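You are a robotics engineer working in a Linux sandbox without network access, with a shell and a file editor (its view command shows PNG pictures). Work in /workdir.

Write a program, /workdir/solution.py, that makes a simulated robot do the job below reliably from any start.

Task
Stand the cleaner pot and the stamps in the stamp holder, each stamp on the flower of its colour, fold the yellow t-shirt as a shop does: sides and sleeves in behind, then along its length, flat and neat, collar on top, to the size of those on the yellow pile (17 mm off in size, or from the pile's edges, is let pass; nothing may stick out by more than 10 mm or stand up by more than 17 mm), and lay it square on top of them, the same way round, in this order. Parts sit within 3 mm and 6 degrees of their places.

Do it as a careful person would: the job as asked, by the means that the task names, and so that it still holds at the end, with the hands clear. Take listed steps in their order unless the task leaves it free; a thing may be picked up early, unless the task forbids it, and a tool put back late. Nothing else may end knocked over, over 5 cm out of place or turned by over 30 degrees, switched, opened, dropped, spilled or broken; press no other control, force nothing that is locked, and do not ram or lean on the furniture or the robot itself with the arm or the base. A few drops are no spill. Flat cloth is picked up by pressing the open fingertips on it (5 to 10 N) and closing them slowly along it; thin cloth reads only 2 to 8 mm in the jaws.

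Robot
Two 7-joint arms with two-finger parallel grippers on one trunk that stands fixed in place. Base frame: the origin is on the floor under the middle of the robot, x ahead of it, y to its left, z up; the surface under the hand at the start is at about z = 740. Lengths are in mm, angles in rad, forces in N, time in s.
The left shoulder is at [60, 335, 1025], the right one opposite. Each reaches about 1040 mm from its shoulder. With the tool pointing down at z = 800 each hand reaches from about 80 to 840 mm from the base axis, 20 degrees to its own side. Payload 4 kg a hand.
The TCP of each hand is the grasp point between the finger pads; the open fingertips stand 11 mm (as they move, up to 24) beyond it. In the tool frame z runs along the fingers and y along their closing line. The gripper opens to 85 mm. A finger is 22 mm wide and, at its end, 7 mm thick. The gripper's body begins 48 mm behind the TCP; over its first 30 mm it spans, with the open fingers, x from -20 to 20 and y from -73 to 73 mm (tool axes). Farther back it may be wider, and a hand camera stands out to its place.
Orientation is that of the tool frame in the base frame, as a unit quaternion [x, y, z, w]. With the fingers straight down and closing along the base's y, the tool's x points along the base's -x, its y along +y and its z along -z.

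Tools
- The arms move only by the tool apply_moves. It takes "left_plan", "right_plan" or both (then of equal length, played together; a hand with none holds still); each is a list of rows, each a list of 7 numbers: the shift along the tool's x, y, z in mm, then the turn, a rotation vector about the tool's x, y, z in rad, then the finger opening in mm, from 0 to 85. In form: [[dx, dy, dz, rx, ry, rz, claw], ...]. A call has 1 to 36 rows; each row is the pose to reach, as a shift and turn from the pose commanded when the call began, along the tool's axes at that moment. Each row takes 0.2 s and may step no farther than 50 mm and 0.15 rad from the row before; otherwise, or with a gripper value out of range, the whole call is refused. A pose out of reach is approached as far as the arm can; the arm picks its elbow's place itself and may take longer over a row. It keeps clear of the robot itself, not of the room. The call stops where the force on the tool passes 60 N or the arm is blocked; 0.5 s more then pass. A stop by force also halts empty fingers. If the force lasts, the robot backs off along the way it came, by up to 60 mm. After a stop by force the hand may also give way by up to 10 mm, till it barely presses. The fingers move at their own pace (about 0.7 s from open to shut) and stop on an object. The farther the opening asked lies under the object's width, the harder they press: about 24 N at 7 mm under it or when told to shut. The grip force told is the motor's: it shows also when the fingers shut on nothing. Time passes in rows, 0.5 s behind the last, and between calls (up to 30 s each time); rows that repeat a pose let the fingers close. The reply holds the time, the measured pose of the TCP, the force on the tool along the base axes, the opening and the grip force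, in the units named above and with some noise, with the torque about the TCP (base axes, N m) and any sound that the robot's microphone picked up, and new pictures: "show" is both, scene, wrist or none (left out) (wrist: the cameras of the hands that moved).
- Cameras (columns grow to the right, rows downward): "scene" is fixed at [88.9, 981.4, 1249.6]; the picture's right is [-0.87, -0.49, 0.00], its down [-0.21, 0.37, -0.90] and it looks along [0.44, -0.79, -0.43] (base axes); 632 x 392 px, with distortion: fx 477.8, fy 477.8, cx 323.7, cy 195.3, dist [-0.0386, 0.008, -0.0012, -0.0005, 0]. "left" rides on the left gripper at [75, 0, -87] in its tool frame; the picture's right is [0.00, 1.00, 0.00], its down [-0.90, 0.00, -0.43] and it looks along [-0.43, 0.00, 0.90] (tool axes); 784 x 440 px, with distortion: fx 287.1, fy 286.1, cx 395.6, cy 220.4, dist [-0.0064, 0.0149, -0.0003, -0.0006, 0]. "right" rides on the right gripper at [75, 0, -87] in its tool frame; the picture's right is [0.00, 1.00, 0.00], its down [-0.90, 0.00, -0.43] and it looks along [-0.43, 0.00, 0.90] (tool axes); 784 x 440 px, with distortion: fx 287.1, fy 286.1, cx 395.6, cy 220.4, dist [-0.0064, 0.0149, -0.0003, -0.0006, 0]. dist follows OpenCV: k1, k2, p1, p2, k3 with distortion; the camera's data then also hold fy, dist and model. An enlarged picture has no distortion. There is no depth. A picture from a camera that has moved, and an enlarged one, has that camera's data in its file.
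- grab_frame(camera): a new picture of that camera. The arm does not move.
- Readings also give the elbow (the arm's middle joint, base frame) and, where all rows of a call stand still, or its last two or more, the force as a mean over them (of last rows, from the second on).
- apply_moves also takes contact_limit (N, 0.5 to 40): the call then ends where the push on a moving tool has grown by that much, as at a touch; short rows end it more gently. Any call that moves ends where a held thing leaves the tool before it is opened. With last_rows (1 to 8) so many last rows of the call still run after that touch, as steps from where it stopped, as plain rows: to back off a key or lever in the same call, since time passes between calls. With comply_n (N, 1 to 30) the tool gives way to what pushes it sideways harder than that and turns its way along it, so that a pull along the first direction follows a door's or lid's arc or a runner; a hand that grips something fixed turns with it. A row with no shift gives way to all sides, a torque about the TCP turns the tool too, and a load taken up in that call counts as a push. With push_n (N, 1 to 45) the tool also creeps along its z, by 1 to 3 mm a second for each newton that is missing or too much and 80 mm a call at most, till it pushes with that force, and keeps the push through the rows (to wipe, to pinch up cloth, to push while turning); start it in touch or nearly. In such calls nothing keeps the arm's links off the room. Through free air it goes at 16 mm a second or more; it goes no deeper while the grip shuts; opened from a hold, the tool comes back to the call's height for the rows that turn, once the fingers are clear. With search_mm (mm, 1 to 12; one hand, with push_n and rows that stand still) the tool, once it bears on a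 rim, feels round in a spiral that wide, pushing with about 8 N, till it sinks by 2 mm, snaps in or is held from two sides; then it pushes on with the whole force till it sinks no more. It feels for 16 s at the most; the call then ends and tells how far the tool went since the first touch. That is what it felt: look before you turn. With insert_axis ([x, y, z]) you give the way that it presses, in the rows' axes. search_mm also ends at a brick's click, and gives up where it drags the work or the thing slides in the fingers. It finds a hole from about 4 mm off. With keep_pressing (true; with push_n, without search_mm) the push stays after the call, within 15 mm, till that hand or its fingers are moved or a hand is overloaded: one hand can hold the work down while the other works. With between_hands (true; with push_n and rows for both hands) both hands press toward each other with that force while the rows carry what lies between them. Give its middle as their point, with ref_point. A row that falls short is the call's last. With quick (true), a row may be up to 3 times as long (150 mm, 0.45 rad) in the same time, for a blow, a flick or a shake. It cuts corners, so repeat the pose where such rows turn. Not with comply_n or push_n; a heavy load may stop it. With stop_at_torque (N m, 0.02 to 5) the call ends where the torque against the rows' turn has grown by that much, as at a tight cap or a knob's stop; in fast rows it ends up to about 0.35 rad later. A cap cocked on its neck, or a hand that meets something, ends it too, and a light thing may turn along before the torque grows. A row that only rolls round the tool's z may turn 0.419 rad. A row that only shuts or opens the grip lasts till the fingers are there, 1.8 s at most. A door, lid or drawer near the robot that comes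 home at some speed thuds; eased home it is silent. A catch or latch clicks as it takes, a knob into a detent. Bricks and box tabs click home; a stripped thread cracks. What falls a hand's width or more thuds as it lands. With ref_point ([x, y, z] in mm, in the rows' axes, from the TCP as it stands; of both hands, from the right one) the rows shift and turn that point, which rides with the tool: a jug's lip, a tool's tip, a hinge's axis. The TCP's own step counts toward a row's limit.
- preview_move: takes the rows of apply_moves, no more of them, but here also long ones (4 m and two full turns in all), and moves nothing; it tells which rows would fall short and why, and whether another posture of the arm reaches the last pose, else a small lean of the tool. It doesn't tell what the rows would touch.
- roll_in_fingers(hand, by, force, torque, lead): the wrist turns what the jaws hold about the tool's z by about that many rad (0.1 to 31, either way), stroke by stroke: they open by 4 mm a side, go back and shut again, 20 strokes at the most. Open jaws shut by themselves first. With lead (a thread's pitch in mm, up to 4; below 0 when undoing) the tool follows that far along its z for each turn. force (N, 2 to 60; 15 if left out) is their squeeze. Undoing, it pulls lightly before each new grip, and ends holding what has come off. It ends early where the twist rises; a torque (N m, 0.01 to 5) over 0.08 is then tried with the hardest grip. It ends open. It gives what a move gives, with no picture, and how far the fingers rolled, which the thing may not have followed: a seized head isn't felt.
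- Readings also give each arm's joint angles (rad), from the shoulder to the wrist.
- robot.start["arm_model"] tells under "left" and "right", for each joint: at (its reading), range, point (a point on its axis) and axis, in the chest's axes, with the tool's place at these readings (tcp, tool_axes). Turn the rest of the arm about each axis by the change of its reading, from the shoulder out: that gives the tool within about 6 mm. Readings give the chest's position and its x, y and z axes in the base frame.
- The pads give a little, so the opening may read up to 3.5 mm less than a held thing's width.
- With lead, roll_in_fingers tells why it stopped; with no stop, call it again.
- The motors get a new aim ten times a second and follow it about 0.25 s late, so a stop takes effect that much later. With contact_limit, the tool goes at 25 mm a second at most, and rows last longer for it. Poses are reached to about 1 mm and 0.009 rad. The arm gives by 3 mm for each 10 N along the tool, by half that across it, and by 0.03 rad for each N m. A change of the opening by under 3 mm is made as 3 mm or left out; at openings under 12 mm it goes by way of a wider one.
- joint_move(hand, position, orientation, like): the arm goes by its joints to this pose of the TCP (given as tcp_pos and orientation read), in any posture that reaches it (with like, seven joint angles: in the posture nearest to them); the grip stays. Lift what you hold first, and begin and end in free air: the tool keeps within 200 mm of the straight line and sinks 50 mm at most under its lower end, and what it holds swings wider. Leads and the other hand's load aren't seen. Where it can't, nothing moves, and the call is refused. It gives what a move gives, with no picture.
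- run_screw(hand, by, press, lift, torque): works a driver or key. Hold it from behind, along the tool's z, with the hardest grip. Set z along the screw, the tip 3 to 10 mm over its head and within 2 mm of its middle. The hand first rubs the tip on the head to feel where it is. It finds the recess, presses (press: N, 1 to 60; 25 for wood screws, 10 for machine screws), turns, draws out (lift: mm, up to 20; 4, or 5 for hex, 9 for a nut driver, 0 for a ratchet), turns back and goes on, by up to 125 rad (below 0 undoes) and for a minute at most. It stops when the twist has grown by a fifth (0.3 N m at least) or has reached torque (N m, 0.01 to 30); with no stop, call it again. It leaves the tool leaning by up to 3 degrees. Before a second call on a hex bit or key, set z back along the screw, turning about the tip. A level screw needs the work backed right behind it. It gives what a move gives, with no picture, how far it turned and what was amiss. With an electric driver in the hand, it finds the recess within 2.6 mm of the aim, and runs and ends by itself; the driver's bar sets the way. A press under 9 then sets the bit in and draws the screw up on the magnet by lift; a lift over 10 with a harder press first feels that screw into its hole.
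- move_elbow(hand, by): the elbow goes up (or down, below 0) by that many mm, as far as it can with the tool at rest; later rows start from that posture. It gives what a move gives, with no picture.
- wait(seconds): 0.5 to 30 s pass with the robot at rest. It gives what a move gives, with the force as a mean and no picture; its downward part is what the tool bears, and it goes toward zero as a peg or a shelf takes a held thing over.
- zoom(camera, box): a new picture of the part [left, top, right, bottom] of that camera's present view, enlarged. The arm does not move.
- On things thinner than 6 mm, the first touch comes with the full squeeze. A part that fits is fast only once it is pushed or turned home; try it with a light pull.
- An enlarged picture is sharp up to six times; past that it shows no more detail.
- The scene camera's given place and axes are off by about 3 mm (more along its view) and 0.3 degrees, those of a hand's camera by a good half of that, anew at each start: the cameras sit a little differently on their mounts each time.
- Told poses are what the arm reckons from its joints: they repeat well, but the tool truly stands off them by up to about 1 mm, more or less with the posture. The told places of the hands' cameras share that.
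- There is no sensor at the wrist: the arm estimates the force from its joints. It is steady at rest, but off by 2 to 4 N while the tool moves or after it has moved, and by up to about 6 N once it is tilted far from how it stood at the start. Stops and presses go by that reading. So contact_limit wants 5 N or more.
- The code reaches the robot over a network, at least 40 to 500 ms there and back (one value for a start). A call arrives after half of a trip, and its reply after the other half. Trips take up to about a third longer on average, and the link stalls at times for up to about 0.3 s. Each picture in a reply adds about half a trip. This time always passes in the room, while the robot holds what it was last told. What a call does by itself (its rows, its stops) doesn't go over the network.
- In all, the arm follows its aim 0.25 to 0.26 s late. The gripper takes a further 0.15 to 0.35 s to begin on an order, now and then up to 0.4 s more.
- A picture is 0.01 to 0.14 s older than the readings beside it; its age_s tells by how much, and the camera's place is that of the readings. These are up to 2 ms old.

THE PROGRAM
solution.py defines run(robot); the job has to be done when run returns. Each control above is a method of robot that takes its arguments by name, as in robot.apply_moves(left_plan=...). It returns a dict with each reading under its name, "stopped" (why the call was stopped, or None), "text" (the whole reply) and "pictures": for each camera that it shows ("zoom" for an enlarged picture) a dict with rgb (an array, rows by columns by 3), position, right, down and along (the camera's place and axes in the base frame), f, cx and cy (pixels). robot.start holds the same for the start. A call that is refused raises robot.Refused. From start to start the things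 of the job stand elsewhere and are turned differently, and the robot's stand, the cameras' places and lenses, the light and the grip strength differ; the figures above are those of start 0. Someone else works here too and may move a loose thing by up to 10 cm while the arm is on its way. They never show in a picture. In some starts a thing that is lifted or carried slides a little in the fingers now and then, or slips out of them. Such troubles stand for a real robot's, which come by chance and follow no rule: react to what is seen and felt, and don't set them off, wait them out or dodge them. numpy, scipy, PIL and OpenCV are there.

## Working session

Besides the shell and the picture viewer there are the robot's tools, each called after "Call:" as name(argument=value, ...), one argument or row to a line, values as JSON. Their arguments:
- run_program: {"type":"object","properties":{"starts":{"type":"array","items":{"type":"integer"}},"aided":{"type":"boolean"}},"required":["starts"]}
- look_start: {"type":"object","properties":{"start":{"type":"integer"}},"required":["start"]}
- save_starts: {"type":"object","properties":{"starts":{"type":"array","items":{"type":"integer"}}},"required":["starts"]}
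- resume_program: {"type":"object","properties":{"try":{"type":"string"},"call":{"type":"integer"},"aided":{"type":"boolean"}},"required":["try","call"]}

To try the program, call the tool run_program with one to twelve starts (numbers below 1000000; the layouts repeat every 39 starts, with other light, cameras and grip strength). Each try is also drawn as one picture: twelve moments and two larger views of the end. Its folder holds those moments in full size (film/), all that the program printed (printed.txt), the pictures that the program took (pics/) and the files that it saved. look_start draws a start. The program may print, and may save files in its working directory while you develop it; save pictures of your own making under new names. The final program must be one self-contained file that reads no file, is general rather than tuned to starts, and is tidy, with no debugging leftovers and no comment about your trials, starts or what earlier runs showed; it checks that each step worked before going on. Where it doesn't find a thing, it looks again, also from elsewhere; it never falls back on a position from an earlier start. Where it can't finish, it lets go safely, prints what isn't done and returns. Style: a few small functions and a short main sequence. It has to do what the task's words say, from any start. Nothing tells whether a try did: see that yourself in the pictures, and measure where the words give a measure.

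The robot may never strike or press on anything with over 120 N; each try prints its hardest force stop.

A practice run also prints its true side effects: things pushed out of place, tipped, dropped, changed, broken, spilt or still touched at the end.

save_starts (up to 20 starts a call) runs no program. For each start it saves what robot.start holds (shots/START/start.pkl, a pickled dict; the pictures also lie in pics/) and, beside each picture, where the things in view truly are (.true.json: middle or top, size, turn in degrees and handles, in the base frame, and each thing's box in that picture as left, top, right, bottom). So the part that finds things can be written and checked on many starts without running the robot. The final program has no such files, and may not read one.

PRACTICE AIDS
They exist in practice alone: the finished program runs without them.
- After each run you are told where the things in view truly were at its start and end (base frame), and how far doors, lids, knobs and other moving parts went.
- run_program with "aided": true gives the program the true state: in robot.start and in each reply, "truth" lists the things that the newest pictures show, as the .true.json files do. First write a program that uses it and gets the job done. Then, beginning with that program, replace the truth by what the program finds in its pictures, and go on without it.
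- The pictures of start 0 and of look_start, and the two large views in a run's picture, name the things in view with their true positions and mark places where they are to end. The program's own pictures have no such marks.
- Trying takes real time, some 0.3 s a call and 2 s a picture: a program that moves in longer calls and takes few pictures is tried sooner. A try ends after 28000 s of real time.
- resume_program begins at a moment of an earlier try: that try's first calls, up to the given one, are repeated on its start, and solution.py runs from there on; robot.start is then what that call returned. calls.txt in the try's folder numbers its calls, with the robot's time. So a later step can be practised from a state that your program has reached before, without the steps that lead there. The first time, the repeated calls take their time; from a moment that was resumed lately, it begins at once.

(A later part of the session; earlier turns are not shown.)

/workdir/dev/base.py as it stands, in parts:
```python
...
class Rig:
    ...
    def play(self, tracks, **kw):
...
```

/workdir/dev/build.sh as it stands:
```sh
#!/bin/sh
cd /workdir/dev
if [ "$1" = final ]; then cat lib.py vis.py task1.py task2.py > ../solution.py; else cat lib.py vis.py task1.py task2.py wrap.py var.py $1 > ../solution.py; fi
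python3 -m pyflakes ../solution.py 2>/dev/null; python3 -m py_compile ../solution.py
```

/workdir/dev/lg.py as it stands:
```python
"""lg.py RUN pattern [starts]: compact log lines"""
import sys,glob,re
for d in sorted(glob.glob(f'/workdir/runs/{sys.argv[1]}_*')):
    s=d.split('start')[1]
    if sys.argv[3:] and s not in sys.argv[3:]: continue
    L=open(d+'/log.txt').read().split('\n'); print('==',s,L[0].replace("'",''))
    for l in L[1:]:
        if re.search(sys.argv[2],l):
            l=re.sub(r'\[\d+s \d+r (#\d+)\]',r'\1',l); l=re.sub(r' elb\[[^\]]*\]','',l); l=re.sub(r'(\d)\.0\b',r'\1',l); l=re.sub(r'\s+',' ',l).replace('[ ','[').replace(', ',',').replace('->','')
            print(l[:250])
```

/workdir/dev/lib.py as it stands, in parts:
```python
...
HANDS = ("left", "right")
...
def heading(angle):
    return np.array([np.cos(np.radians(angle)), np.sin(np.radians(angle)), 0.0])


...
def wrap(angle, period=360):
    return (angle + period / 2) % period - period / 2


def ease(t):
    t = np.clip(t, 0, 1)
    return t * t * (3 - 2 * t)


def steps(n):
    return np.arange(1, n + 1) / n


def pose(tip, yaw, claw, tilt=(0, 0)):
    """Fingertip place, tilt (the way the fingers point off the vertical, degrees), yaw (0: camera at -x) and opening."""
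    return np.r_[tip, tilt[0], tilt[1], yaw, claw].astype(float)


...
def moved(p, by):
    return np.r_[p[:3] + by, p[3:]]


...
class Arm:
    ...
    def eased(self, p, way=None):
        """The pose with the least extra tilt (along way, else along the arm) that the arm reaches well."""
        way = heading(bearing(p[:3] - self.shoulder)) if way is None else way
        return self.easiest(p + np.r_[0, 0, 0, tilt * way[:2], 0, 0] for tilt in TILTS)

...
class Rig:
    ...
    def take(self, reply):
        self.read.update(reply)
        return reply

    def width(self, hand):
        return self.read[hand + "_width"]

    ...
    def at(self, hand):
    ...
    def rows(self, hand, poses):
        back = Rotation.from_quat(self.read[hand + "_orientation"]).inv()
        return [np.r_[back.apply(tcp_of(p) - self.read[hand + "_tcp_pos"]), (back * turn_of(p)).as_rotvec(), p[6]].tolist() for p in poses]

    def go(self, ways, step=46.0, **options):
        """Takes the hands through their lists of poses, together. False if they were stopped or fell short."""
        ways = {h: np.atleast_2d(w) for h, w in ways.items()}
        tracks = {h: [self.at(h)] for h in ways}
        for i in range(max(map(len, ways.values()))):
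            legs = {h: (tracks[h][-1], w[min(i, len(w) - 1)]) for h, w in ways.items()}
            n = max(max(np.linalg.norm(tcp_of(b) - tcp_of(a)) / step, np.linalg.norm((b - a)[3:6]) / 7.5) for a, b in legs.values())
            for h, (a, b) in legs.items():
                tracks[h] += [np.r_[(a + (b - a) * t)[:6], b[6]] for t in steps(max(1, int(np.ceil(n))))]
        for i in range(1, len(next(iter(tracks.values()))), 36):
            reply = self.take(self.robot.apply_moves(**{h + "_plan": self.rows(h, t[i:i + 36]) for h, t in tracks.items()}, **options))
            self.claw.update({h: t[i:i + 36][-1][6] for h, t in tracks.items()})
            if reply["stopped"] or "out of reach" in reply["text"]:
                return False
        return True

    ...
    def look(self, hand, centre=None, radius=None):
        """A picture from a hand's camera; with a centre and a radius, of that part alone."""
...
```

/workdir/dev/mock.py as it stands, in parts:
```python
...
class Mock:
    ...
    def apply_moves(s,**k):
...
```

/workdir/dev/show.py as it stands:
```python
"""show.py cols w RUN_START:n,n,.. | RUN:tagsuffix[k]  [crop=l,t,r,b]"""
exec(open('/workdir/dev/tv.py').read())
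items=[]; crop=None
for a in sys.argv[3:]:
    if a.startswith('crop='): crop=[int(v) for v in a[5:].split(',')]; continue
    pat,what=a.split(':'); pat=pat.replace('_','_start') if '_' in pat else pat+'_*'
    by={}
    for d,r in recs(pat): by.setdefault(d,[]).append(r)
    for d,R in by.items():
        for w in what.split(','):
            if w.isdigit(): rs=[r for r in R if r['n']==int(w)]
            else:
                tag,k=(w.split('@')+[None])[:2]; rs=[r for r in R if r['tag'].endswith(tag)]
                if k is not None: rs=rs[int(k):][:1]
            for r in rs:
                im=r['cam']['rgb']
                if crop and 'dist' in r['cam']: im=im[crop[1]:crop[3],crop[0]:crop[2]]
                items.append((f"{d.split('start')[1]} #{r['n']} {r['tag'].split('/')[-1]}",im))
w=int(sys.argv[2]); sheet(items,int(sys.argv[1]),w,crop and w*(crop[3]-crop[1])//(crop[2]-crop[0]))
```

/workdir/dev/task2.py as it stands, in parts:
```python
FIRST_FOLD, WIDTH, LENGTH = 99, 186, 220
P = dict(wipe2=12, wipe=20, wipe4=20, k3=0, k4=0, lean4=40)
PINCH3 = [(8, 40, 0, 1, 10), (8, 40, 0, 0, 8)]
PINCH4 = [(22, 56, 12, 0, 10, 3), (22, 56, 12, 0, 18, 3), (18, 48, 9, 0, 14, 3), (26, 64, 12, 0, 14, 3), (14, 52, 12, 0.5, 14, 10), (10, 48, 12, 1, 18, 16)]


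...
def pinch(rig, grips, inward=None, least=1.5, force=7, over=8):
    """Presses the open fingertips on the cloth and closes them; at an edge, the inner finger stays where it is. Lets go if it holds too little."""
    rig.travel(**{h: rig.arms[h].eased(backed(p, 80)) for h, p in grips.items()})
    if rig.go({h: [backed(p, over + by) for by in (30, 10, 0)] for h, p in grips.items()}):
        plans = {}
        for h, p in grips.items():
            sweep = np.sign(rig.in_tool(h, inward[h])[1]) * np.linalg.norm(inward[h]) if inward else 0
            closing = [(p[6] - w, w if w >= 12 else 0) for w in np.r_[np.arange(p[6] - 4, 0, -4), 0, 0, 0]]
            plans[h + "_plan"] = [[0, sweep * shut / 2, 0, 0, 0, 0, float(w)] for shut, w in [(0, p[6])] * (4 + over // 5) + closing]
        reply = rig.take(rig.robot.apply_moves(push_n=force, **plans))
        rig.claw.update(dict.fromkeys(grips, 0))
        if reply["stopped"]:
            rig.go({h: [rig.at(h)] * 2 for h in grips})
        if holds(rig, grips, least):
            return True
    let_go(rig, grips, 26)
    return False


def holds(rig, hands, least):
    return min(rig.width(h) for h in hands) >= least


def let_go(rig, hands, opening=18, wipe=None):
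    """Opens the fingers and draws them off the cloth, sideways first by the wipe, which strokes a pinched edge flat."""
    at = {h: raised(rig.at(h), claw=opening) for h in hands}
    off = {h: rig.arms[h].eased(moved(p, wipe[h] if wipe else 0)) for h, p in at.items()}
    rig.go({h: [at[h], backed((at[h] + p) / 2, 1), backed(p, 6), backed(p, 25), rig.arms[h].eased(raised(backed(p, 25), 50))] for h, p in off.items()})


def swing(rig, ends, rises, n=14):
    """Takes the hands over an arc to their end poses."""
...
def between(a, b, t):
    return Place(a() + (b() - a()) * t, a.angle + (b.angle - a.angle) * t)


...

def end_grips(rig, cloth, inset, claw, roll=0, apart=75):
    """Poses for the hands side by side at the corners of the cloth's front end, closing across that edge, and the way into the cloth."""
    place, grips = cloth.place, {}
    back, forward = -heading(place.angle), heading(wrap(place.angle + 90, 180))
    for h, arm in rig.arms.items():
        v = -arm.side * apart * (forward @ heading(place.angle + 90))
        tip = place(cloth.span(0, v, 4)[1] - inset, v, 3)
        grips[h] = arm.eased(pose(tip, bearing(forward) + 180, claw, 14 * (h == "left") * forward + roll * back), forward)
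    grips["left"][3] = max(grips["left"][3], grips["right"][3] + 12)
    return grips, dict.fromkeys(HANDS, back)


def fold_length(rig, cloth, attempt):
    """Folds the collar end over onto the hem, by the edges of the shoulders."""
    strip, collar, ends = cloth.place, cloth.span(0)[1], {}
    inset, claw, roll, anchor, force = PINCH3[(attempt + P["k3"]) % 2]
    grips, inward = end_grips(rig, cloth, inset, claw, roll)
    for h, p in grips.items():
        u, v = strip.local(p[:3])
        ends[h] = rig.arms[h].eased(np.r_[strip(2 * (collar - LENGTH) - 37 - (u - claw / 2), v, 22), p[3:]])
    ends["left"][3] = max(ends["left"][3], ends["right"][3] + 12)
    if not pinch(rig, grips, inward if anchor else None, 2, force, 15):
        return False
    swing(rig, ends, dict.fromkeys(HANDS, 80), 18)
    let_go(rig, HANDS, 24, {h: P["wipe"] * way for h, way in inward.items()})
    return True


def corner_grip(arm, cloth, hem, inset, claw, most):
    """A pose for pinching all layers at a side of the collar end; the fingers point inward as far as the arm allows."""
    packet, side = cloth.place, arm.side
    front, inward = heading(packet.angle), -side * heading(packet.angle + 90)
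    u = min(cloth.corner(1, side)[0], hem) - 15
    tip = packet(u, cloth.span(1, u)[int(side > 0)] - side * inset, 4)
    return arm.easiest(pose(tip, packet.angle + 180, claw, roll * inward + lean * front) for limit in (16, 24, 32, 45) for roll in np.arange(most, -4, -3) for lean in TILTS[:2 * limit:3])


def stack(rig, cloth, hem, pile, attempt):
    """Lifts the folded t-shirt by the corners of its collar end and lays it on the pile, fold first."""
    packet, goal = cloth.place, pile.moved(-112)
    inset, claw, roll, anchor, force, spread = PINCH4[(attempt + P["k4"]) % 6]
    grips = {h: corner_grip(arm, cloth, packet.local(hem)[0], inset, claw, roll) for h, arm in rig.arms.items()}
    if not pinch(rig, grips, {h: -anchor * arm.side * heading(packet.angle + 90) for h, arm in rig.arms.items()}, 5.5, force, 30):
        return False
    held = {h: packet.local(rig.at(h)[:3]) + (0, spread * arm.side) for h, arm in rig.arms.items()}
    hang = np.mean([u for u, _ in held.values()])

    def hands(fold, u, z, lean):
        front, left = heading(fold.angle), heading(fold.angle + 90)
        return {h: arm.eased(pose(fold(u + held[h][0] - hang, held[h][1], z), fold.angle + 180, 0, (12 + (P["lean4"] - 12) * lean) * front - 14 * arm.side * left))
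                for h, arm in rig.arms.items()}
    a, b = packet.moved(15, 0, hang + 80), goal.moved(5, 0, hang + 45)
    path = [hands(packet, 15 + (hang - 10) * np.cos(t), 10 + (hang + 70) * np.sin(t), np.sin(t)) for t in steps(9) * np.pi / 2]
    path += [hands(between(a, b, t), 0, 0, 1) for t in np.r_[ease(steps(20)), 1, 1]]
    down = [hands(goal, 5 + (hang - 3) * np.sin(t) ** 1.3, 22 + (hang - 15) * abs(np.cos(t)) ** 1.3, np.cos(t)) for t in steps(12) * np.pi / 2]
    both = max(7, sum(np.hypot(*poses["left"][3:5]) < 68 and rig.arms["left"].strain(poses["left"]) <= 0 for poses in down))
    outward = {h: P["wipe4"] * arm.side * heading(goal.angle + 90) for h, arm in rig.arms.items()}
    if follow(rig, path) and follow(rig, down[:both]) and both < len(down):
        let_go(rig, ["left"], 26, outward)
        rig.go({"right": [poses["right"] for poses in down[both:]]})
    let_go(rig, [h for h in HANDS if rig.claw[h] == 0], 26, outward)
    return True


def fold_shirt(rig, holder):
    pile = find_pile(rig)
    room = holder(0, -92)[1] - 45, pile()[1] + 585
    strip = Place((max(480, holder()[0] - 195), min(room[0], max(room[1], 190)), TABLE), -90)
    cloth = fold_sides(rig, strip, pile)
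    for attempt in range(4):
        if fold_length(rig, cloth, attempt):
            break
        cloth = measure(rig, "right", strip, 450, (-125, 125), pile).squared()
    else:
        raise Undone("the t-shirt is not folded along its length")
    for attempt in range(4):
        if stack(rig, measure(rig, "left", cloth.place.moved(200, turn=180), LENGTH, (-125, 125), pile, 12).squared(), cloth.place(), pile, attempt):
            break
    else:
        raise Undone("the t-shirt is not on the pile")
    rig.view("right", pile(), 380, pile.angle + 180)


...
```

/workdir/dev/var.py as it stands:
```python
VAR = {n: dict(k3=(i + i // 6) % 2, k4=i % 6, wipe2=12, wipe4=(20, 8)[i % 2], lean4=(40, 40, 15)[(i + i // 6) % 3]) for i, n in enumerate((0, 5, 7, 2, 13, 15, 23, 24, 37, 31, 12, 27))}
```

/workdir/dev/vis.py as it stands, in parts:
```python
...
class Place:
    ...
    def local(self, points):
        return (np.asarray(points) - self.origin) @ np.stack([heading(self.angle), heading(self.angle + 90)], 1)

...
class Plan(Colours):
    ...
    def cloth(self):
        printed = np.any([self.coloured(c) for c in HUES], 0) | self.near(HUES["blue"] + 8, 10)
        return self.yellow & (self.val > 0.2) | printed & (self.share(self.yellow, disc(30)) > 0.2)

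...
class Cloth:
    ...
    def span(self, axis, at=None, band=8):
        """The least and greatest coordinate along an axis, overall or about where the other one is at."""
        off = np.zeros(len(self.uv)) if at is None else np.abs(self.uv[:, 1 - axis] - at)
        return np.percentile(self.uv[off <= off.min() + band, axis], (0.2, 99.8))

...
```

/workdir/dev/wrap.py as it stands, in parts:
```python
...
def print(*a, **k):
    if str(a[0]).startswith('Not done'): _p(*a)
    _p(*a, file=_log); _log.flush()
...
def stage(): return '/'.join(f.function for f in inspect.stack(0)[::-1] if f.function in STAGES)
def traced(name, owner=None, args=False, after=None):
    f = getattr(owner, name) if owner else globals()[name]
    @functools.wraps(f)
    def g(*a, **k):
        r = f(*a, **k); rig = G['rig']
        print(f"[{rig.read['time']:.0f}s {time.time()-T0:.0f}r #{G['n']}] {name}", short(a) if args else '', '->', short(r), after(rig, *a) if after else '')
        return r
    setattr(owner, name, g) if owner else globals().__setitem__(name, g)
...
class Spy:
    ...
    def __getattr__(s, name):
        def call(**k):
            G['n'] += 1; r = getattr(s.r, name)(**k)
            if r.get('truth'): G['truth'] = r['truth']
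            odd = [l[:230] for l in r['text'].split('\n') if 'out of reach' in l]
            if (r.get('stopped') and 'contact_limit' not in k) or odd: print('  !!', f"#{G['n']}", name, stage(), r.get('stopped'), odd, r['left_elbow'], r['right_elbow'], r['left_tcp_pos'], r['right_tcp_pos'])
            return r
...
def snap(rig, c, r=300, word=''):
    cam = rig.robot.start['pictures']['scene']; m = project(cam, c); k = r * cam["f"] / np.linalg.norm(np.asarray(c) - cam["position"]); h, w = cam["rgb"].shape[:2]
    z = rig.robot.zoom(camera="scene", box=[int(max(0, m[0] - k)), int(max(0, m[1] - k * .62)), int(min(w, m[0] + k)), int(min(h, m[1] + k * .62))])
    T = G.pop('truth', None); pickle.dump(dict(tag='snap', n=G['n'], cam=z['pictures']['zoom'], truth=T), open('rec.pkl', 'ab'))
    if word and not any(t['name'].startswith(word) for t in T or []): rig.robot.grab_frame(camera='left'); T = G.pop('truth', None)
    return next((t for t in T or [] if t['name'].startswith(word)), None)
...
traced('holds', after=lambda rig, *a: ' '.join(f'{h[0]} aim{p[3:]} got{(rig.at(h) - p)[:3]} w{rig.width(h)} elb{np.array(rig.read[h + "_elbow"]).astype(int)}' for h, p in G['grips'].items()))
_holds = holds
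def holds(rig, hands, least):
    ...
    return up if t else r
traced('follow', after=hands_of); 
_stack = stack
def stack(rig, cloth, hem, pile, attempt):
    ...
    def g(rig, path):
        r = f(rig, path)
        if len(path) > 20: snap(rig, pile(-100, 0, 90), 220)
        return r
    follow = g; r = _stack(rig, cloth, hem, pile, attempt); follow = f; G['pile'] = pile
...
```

View /workdir/runs/017_start132/film.png

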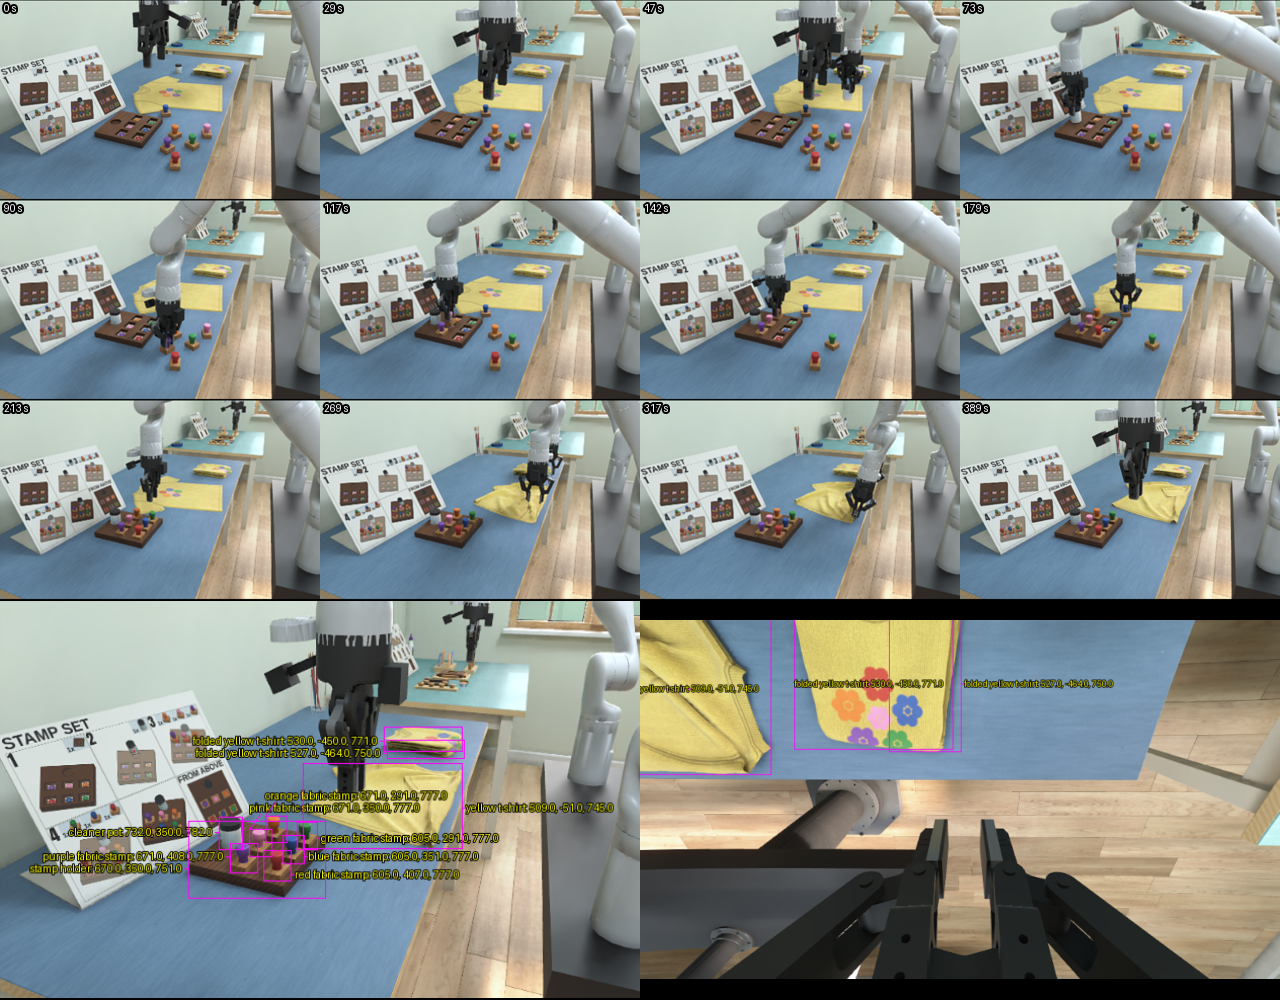

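```bash
cd /workdir && for r in 015 016; do python3 dev/lg.py $r 'lies_flat' | sed 's/{.*//' | tr '\n' ' '; echo; done; python3 dev/lg.py 017 'find_shirt|189\. 30|follow' 132 117 154 122| cut -c1-260 | head -60; python3 dev/show.py 4 470 017:measure@0 crop=220,20,600,270
```

```text
== 39 layout 10  == 41 layout 30  == 44 layout 0  == 46 layout 5  == 51 layout 23  == 52 layout 22  == 54 layout 29  == 62 layout 12  == 63 layout 3  == 66 layout 30  == 70 layout 33  == 76 layout 9  
== 101 layout 23  #185 lies_flat  False  #192 lies_flat  False  #199 lies_flat  False  #206 lies_flat  False  == 102 layout 24  #223 lies_flat  True  == 105 layout 27  #179 lies_flat  True  == 109 layout 31  == 115 layout 37  #229 lies_flat  True  == 78 layout 0  #311 lies_flat  True  == 80 layout 2  #157 lies_flat  True  == 83 layout 5  #236 lies_flat  True  == 85 layout 7  #207 lies_flat  True  == 90 layout 12  #247 lies_flat  True  == 91 layout 13  == 93 layout 15  #201 lies_flat  True  
== 117 layout 0 {wipe2: 12, wipe: 20, wipe4: 20, k3: 0, k4: 0, lean4: 40}
#154 find_shirt  P(351.5,-35,740,9) 
#159 follow  True l[388.5 157.6 753.2 10.2 3.7 90. ] w2.4 r[389. -204. 752.6 10.7 -9.3 89.9] w2.4
#167 follow  True l[524.2 185. 748.7 18. 7.1 89.8] w2.4 r[452.5 -129.2 753.8 21.2 -9.9 253.8] w2.4
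#175 follow  True l[400.7 205.9 759.2 10.1 3.6 180.3] w3.6 r[550.1 206. 759.1 1.8 2.5 180.2] w3.6
== 122 layout 5 {wipe2: 12, wipe: 20, wipe4: 8, k3: 1, k4: 1, lean4: 40}
#133 find_shirt  P(300.1,17.5,740,9) 
#138 follow  True l[389. 278.6 752.6 3.3 -3.8 90. ] w1.9 r[387.7 -85.3 753.1 22.7 -9. 89.7] w2.4
#146 follow  True l[513.3 299.4 748.1 12.8 2.1 89.7] w2.4 r[446.3 -19.2 754.9 30.2 -7.7 254.2] w3.5
#154 follow  True l[403.1 322.6 757.4 6.4 0.6 179.1] w3.5 r[551.8 321.6 755.1 11. 14.6 179. ] w4.5
== 132 layout 15 {wipe2: 12, wipe: 20, wipe4: 8, k3: 1, k4: 5, lean4: 15}
#148 find_shirt  P(402.1,-87.8,740,9) 
#153 follow  True l[388.4 158.2 752.5 10.2 3.9 89.8] w2 r[389.4 -206.2 751.7 11.1 -9.5 90.1] w4
#162 follow  True l[389.6 158.5 751.8 10.5 4. 90. ] w2 r[388.7 -206.8 752.3 11. -9.8 90.2] w4.3
#171 follow  True l[389.5 158.9 752. 10.3 4. 90. ] w2 r[388.2 -204.3 752.3 10.5 -9.3 90.1] w4.3
#180 follow  True l[389.9 158.8 751.4 10.7 3.9 89.6] w2 r[389.1 -206.4 751.9 10.9 -9.9 89.8] w4
#189 follow  True l[389.6 158.2 751.7 10.5 3.8 90.2] w4 r[389.3 -206.9 753.1 10.5 -9.6 90.4] w4.3
== 154 layout 37 {wipe2: 12, wipe: 20, wipe4: 20, k3: 1, k4: 2, lean4: 40}
#151 find_shirt  P(448.6,14.7,740,9) 
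#156 follow  True l[434.3 246.2 753.3 7.8 -1.8 89.9] w4 r[435.8 -119.9 752.2 20.4 -8.5 90. ] w2.8
#164 follow  True l[571.4 260.4 747.2 16.6 3.3 90.1] w2.8 r[494.7 -53.6 753.3 28.1 -7.8 254. ] w2
#172 follow  True l[441.4 278.1 755.9 9.8 2.6 180.1] w3.2 r[591.9 282.3 755.9 11.6 13.5 180.1] w4
```

View /workdir/viz/s.png

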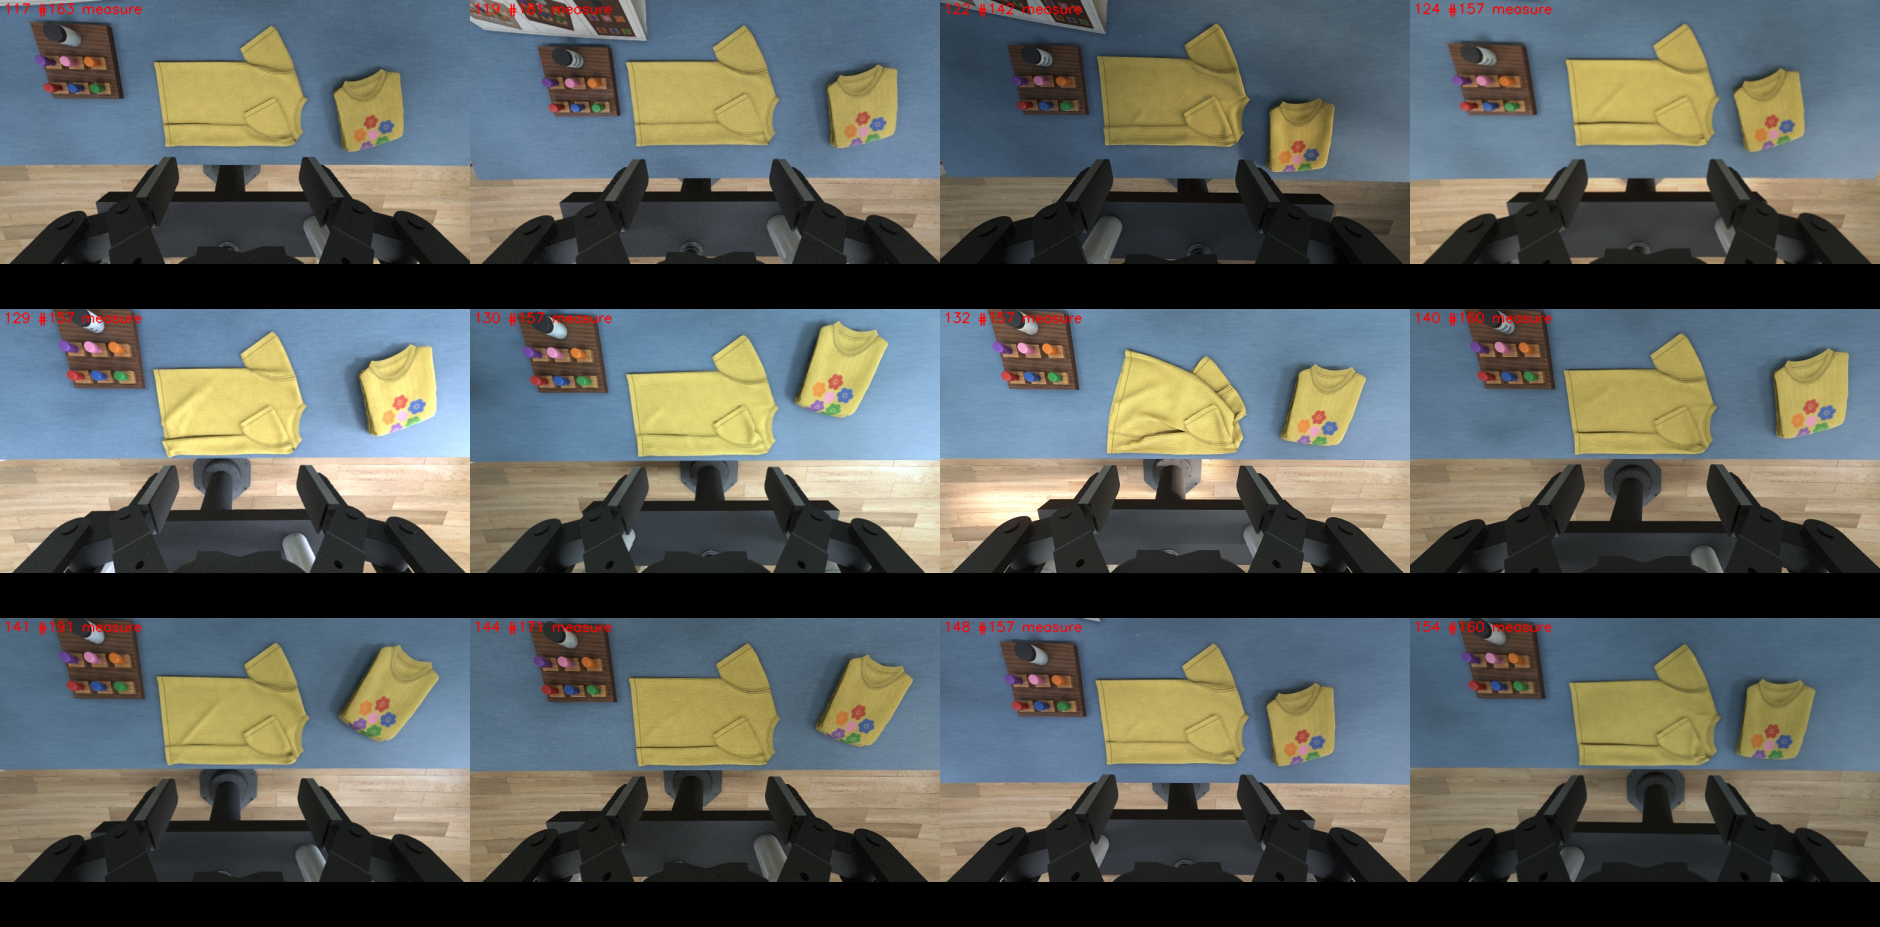

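```bash
cd /workdir && python3 - <<'E'
import re
s=open('dev/task2.py').read()
s=s.replace('''P = dict(wipe2=12, wipe=20, wipe4=20, k3=0, k4=0, lean4=40)
PINCH3 = [(8, 40, 0, 1, 10), (8, 40, 0, 0, 8)]
PINCH4 = [(22, 56, 12, 0, 10, 3), (22, 56, 12, 0, 18, 3), (18, 48, 9, 0, 14, 3), (26, 64, 12, 0, 14, 3), (14, 52, 12, 0.5, 14, 10), (10, 48, 12, 1, 18, 16)]
''','''P = dict(wipe2=12, wipe=20, wipe4=20, roll3=5, lean3=14, lean4=40, spread=3, inset4=24)
''')
s=s.replace('''    return min(rig.width(h) for h in hands) >= least
''','''    return all(least <= rig.width(h) < 14 for h in hands)
''')
a=s.index('def end_grips'); b=s.index('def corner_grip')
s=s[:a]+'''def fold_length(rig, cloth, attempt):
    """Folds the collar end over onto the hem, by the edges of the shoulders; each attempt takes a deeper bite."""
    strip, collar, grips, ends = cloth.place, cloth.span(0)[1], {}, {}
    back, forward = -heading(strip.angle), heading(strip.angle + 90)
    claw, tilt = 40 + 4 * attempt, (P["roll3"] + 2 * attempt) * back
    for h, v, corner in (("right", 75, 75), ("left", -68, -77)):
        u = cloth.span(0, corner, 4)[1] - 8 - 4 * attempt
        for poses, tip in ((grips, strip(u, v, 3)), (ends, strip(2 * (collar - LENGTH) - 37 - (u - claw / 2), v, 22))):
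            lean = max(0, poses["right"][3]) + P["lean3"] if poses else 0
            poses[h] = rig.arms[h].eased(pose(tip, strip.angle + 270, claw, tilt + lean * forward), forward)
    if not pinch(rig, grips, dict.fromkeys(HANDS, back), 2, 10, 15):
        return False
    swing(rig, ends, dict.fromkeys(HANDS, 80), 18)
    let_go(rig, HANDS, 24, dict.fromkeys(HANDS, P["wipe"] * back))
    return True


'''+s[b:]
a=s.index('    inset, claw, roll, anchor, force, spread = PINCH4'); b=s.index('    both = max(7')
s=s[:a]+'''    grips = {h: corner_grip(arm, cloth, packet.local(hem)[0], P["inset4"], 2 * P["inset4"] + 12, 12) for h, arm in rig.arms.items()}
    if not pinch(rig, grips, None, 5, 12, 30):
        return False
    held = {h: packet.local(rig.at(h)[:3]) + (0, P["spread"] * arm.side) for h, arm in rig.arms.items()}
    hang = np.mean([u for u, _ in held.values()])

    def hands(fold, u, z, slope):
        front, left = heading(fold.angle), heading(fold.angle + 90)
        tips = {h: fold(u + (at - hang) * np.cos(slope), v, z + (at - hang) * np.sin(slope)) for h, (at, v) in held.items()}
        return {h: arm.eased(pose(tips[h], fold.angle + 180, 0, (12 + (P["lean4"] - 12) * np.sin(slope)) * front - 14 * arm.side * left)) for h, arm in rig.arms.items()}
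    a, b, upright = packet.moved(15, 0, hang + 80), goal.moved(5, 0, hang + 45), np.pi / 2
    path = [hands(packet, 15 + (hang - 10) * np.cos(t), 10 + (hang + 70) * np.sin(t), t) for t in steps(9) * upright]
    path += [hands(between(a, b, t), 0, 0, upright) for t in np.r_[ease(steps(20)), 1, 1]]
    down = [hands(goal, 5 + (hang - 3) * np.sin(t) ** 1.3, 22 + (hang - 15) * abs(np.cos(t)) ** 1.3, upright - t) for t in steps(12) * upright]
'''+s[b:]
s=s.replace("holder()[0] - 195","holder()[0] - 175")
s=s.replace('''        reply = rig.take(rig.robot.apply_moves(push_n=force, **plans))
        rig.claw.update(dict.fromkeys(grips, 0))
        if reply["stopped"]:
''','''        rig.claw.update(dict.fromkeys(grips, 0))
        if not rig.play(push_n=force, **plans):
''')
open('dev/task2.py','w').write(s)
s=open('dev/lib.py').read()
s=s.replace('''            reply = self.take(self.robot.apply_moves(**{h + "_plan": self.rows(h, t[i:i + 36]) for h, t in tracks.items()}, **options))
            self.claw.update({h: t[i:i + 36][-1][6] for h, t in tracks.items()})
            if reply["stopped"] or "out of reach" in reply["text"]:
                return False
''','''            self.claw.update({h: t[i:i + 36][-1][6] for h, t in tracks.items()})
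            if not self.play(**{h + "_plan": self.rows(h, t[i:i + 36]) for h, t in tracks.items()}, **options):
                return False
''')
s=s.replace('''    def go(self, ways''','''    def play(self, **call):
        try:
            reply = self.take(self.robot.apply_moves(**call))
        except self.robot.Refused:
            self.take(self.robot.wait(seconds=0.5))
            return False
        return not reply["stopped"] and "out of reach" not in reply["text"]

    def go(self, ways''')
open('dev/lib.py','w').write(s)
s=open('dev/wrap.py').read()
a=s.index('_holds = holds'); b=s.index("traced('follow'")
s=s[:a]+s[b:]
s=s.replace('''            G['n'] += 1; r = getattr(s.r, name)(**k)
''','''            G['n'] += 1
            try: r = getattr(s.r, name)(**k)
            except s.Refused as e: print('  !! refused', f"#{G['n']}", name, stage(), str(e)[:200]); raise
''')
s=s.replace('''        if len(path) > 20: snap(rig, pile(-100, 0, 90), 220)
''','''        t = snap(rig, pile(-100, 0, 90) if len(path) > 20 else pile(0, 0, 20), 220, 'yellow')
        if t: print('hang' if len(path) > 20 else 'laid', pile.local(t['corners']).ravel(), np.array(t['corners'])[:, 2], [pile.local(rig.at(h)[:3]) for h in HANDS])
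        if len(path) <= 20: rig.look('left'); rig.look('right')
''')
open('dev/wrap.py','w').write(s)
open('dev/var.py','w').write('''VAR = {n: dict(roll3=(4, 7)[i // 2 % 2], lean3=(14, 8)[i // 4 % 2], wipe4=(20, 8)[i % 2], lean4=(40, 25, 12)[(i + i // 6) % 3], inset4=(24, 20)[i // 3 % 2]) for i, n in enumerate((0, 5, 7, 2, 13, 15, 23, 24, 37, 31, 12, 27))}
''')
E
cat dev/mock.py; dev/build.sh && python3 dev/mock.py 0 5 23 12 2>&1 | tail -30
```

```text
"""Kinematic dry run (vision replaced by truth, no physics): exceptions, strain, hand spacing. mock.py N.. ; env PILE=dx,dy,angle"""
import sys,os,json,inspect,collections
sys.path.insert(0,'/workdir/dev'); os.chdir('/tmp')
exec(''.join(open(f'/workdir/dev/{f}.py').read() for f in ('lib','vis','task1','task2')))
from common import load
np.set_printoptions(precision=0,suppress=True,linewidth=200)
PILES={12:(612,-565,22),27:(571,-552,-18),4:(575,-456),8:(415,-313),9:(455,-300),17:(519,-502,-8),18:(591,-323,15),21:(519,-497,-13),26:(427,-479,-9),32:(471,-427),34:(479,-421,-9),0:(490,-423),2:(499,-511),5:(414,-280),7:(490,-391),13:(629,-352),15:(530,-450),23:(656,-569,15),24:(636,-485,-25),31:(501,-329),37:(564,-310),38:(479,-368)}
if os.path.exists('/workdir/dev/piles.json'): PILES.update({int(k):v for k,v in json.load(open('/workdir/dev/piles.json')).items()})
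class Mock:
    class Refused(Exception): pass
    def __init__(s,n):
        s.start,s.T=load(n); s.lay=json.load(open('/workdir/dev/layouts.json'))[str(n)]; s.n=n
        s.r=dict(s.start,stopped=None,text=''); s.arms={h:Arm(s.start,h) for h in HANDS}; s.worst=collections.defaultdict(float); s.w=6; s.close={}
    def set(s,h,p,R):
        s.r[h+'_tcp_pos']=list(p); s.r[h+'_orientation']=list(R.as_quat()); s.r[h+'_joint angles']=[0]*7
    def apply_moves(s,**k):
        where='/'.join(f.function for f in inspect.stack(0)[::-1][3:-1] if f.function not in('go','follow','run','fold_shirt','fill_holder','stand_in_holder','<genexpr>')); body={}
        for h in HANDS:
            rows=np.array(k.get(h+'_plan',[[0]*6+[s.r[h+'_width']]]*len(k.get('left_plan') or k['right_plan']))); assert len(rows)<=36
            d=np.diff(np.vstack([np.zeros(7),rows]),axis=0); assert np.linalg.norm(d[:,:3],axis=1).max()<=50.01,d
            R=Rotation.from_quat(s.r[h+'_orientation']); p=np.array(s.r[h+'_tcp_pos']); arm=s.arms[h]; body[h]=[]
            for r in rows:
                Q=R*Rotation.from_rotvec(r[3:6]); z=Q.apply(Z); c=p+R.apply(r[:3]); tilt=heading(bearing(z))*np.degrees(np.arccos(min(1,-z[2])))
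                x=(Rotation.from_rotvec(np.radians([-tilt[1],tilt[0],0]))*Q).apply([-1,0,0]); P_=pose(c+24*z,bearing(x),0,tilt)
                if h+'_plan' in k:
                    for key,v in (('strain',arm.strain(P_)-12),('roll',abs(wrap(P_[5]-arm.middle_yaw(P_)))-150),('tilt',np.hypot(*tilt[:2])-55)): s.worst[where,h,key]=max(s.worst[where,h,key],v)
                body[h].append(c+Q.apply([(0,0,10),(0,30,-60),(0,-30,-60),(60,0,-95),(0,0,-120),(0,0,-180),(0,0,-240),(0,0,-309)]))
            if h+'_plan' in k: s.set(h,p+R.apply(rows[-1,:3]),R*Rotation.from_rotvec(rows[-1,3:6])); s.r[h+'_width']=max(s.w,rows[-1,6])
        rad=np.array([12,25,25,35,42,45,48,60])
        gap=min((np.linalg.norm(a[:,None]-b[None],axis=2)-rad[:,None]-rad[None]).min() for a,b in zip(*body.values()))
        s.worst[where,'','near']=max(s.worst[where,'','near'],25-gap)
        s.r['time']+=.5+.2*len(rows); return dict(s.r)
    def joint_move(s,hand,position,orientation,like): s.set(hand,position,Rotation.from_quat(orientation)); return dict(s.r)
def rect(place,poly):
    U,V=np.meshgrid(np.arange(-20,470.,1.5),np.arange(-130,270.,1.5),indexing='ij')
    m=cv2.fillPoly(np.zeros(U.shape,np.uint8),[((np.array(poly)+(20,130))/1.5)[:,::-1].astype(np.int32)],1)>0
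    return Cloth(place(U[m],V[m]),place)
def main(n):
    global spot_holder,fit_outline,read_labels,spot_bare_patch,spot_pile,fit_pile,fit_shirt,measure
    M=Mock(n); xs,ys=M.lay[:2]; H=Place((xs+45,ys+400,740)); at={}
    pl=[float(v) for v in os.environ['PILE'].split(',')] if 'PILE' in os.environ else None
    pile=Place((xs+pl[0],ys+pl[1],775),pl[2]) if pl else Place((*PILES.get(n,(xs-80,ys-380))[:2],775),(*PILES.get(n,(0,0)),0)[2])
    Rig.look=lambda *a,**k:dict(along=-Z); spot_holder=lambda c:H; fit_outline=lambda c,s,p,*a,**k:(1,p)
    read_labels=lambda c,p:(1-abs(p.angle),['purple','pink','orange','red','blue','green'],p); spot_bare_patch=lambda *a:Place((xs-190,ys-250,740) if xs<650 else (xs-130,ys+200,740))
    def spot(t,c,h):
        M.w=t.width; k=next((v for k,v in M.T.items() if k.startswith('cleaner' if t.is_pot else t.name)),None) or dict(centre=[xs+200,ys-300] if t.is_pot else [xs-150,ys+400],yaw=-90)
        at[t.name]=Place((*k['centre'][:2],740),k['yaw']+90); return at[t.name]
    Thing.spot=spot; Thing.fit=lambda t,c,near,holder=None:Place(near.origin,at[t.name].angle) if holder else near
    def pile_(c): M.w=6; return pile
    spot_pile=pile_; fit_pile=lambda c,r:pile; fit_shirt=lambda c,r=None:Place((xs,ys,740),9)
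    def measure(rig,hand,place,length,across,pile,height=6):
        rig.view(hand,place(length/2,np.mean(across),height),1.35*np.ptp(across)+30)
        if length<300: return rect(place,[(0,-92),(0,92),(215,92),(215,70),(224,53),(215,0),(224,-53),(215,-70),(215,-92)])
        if across[1]<200: return rect(place,[(5,-95),(5,88),(428,88),(436,70),(455,50),(440,0),(455,-55),(425,-95)])
        return rect(place,[(5,-100),(4,155),(264,155),(252,194),(346,242),(412,130),(455,45),(440,-8),(455,-60),(425,-92)])
    run(M); print(n,(xs,ys),pile.origin[:2],'t',round(M.r['time']),{'.'.join(k):round(v) for k,v in M.worst.items() if v>0})
for n in map(int,sys.argv[1:]): main(n)
0 (576, 1) [ 490. -423.] t 267 {'stack/play.left.roll': 4}
5 (526, 51) [ 414. -280.] t 249 {'fold_length/swing/play..near': 52, 'fold_length/let_go/play..near': 72, 'measure/view/travel/play..near': 72}
23 (726, -149) [ 656. -569.] t 274 {'stack/play.left.strain': 1, 'stack/play.left.roll': 0, 'stack/play.left.tilt': 19, 'stack/let_go/play.left.strain': 17, 'stack/let_go/play.left.tilt': 16, 'view/travel/play.left.strain': 21, 'view/travel/play.left.tilt': 10}
12 (676, -149) [ 612. -565.] t 276 {'stack/play.left.roll': 4, 'stack/play.left.tilt': 20, 'stack/let_go/play.left.strain': 0, 'stack/let_go/play.left.tilt': 11, 'view/travel/play.left.strain': 8, 'view/travel/play.left.tilt': 8}
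```

```bash
cd /workdir && python3 - <<'E'
s=open('dev/task2.py').read()
s=s.replace('''            poses[h] = rig.arms[h].eased(pose(tip, strip.angle + 270, claw, tilt + lean * forward), forward)
''','''            poses[h] = rig.arms[h].eased(pose(tip, strip.angle + 270, claw, tilt + lean * forward), forward if poses is grips else None)
''')
open('dev/task2.py','w').write(s)
E
dev/build.sh && python3 dev/mock.py 0 5 7 13 37 23 24 2>&1 | tail -30
```

```text
0 (576, 1) [ 490. -423.] t 267 {'stack/play.left.roll': 4}
5 (526, 51) [ 414. -280.] t 249 {'fold_length/swing/play..near': 14, 'fold_length/let_go/play..near': 19, 'measure/view/travel/play..near': 19}
7 (526, 1) [ 490. -391.] t 269 {'stack/play.left.roll': 4}
13 (626, 1) [ 629. -352.] t 272 {'fold_length/let_go/play..near': 3, 'measure/view/travel/play..near': 2, 'stack/play.left.roll': 1}
37 (676, 51) [ 564. -310.] t 271 {'fold_sides/turn_over/pinch/travel/play..near': 6, 'fold_length/swing/play..near': 12, 'fold_length/let_go/play..near': 15, 'measure/view/travel/play..near': 13}
23 (726, -149) [ 656. -569.] t 274 {'stack/play.left.strain': 1, 'stack/play.left.roll': 0, 'stack/play.left.tilt': 19, 'stack/let_go/play.left.strain': 17, 'stack/let_go/play.left.tilt': 16, 'view/travel/play.left.strain': 21, 'view/travel/play.left.tilt': 10}
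24 (676, -99) [ 636. -485.] t 275 {'stack/play.left.roll': 0, 'stack/play.left.tilt': 2, 'stack/let_go/play.left.tilt': 2, 'view/travel/play.left.tilt': 2}
```

```bash
cd /workdir && python3 - <<'E'
s=open('dev/task2.py').read()
s=s.replace('''+ P["lean3"] if poses else 0''','''+ (P["lean3"] if poses is grips else 16) if poses else 0''')
open('dev/task2.py','w').write(s)
E
dev/build.sh && python3 dev/mock.py 5 37 2>&1 | tail -30
```

```text
5 (526, 51) [ 414. -280.] t 249 {'fold_length/swing/play..near': 14, 'fold_length/let_go/play..near': 20, 'measure/view/travel/play..near': 19}
37 (676, 51) [ 564. -310.] t 271 {'fold_sides/turn_over/pinch/travel/play..near': 6, 'fold_length/swing/play..near': 12, 'fold_length/let_go/play..near': 15, 'measure/view/travel/play..near': 14}
```

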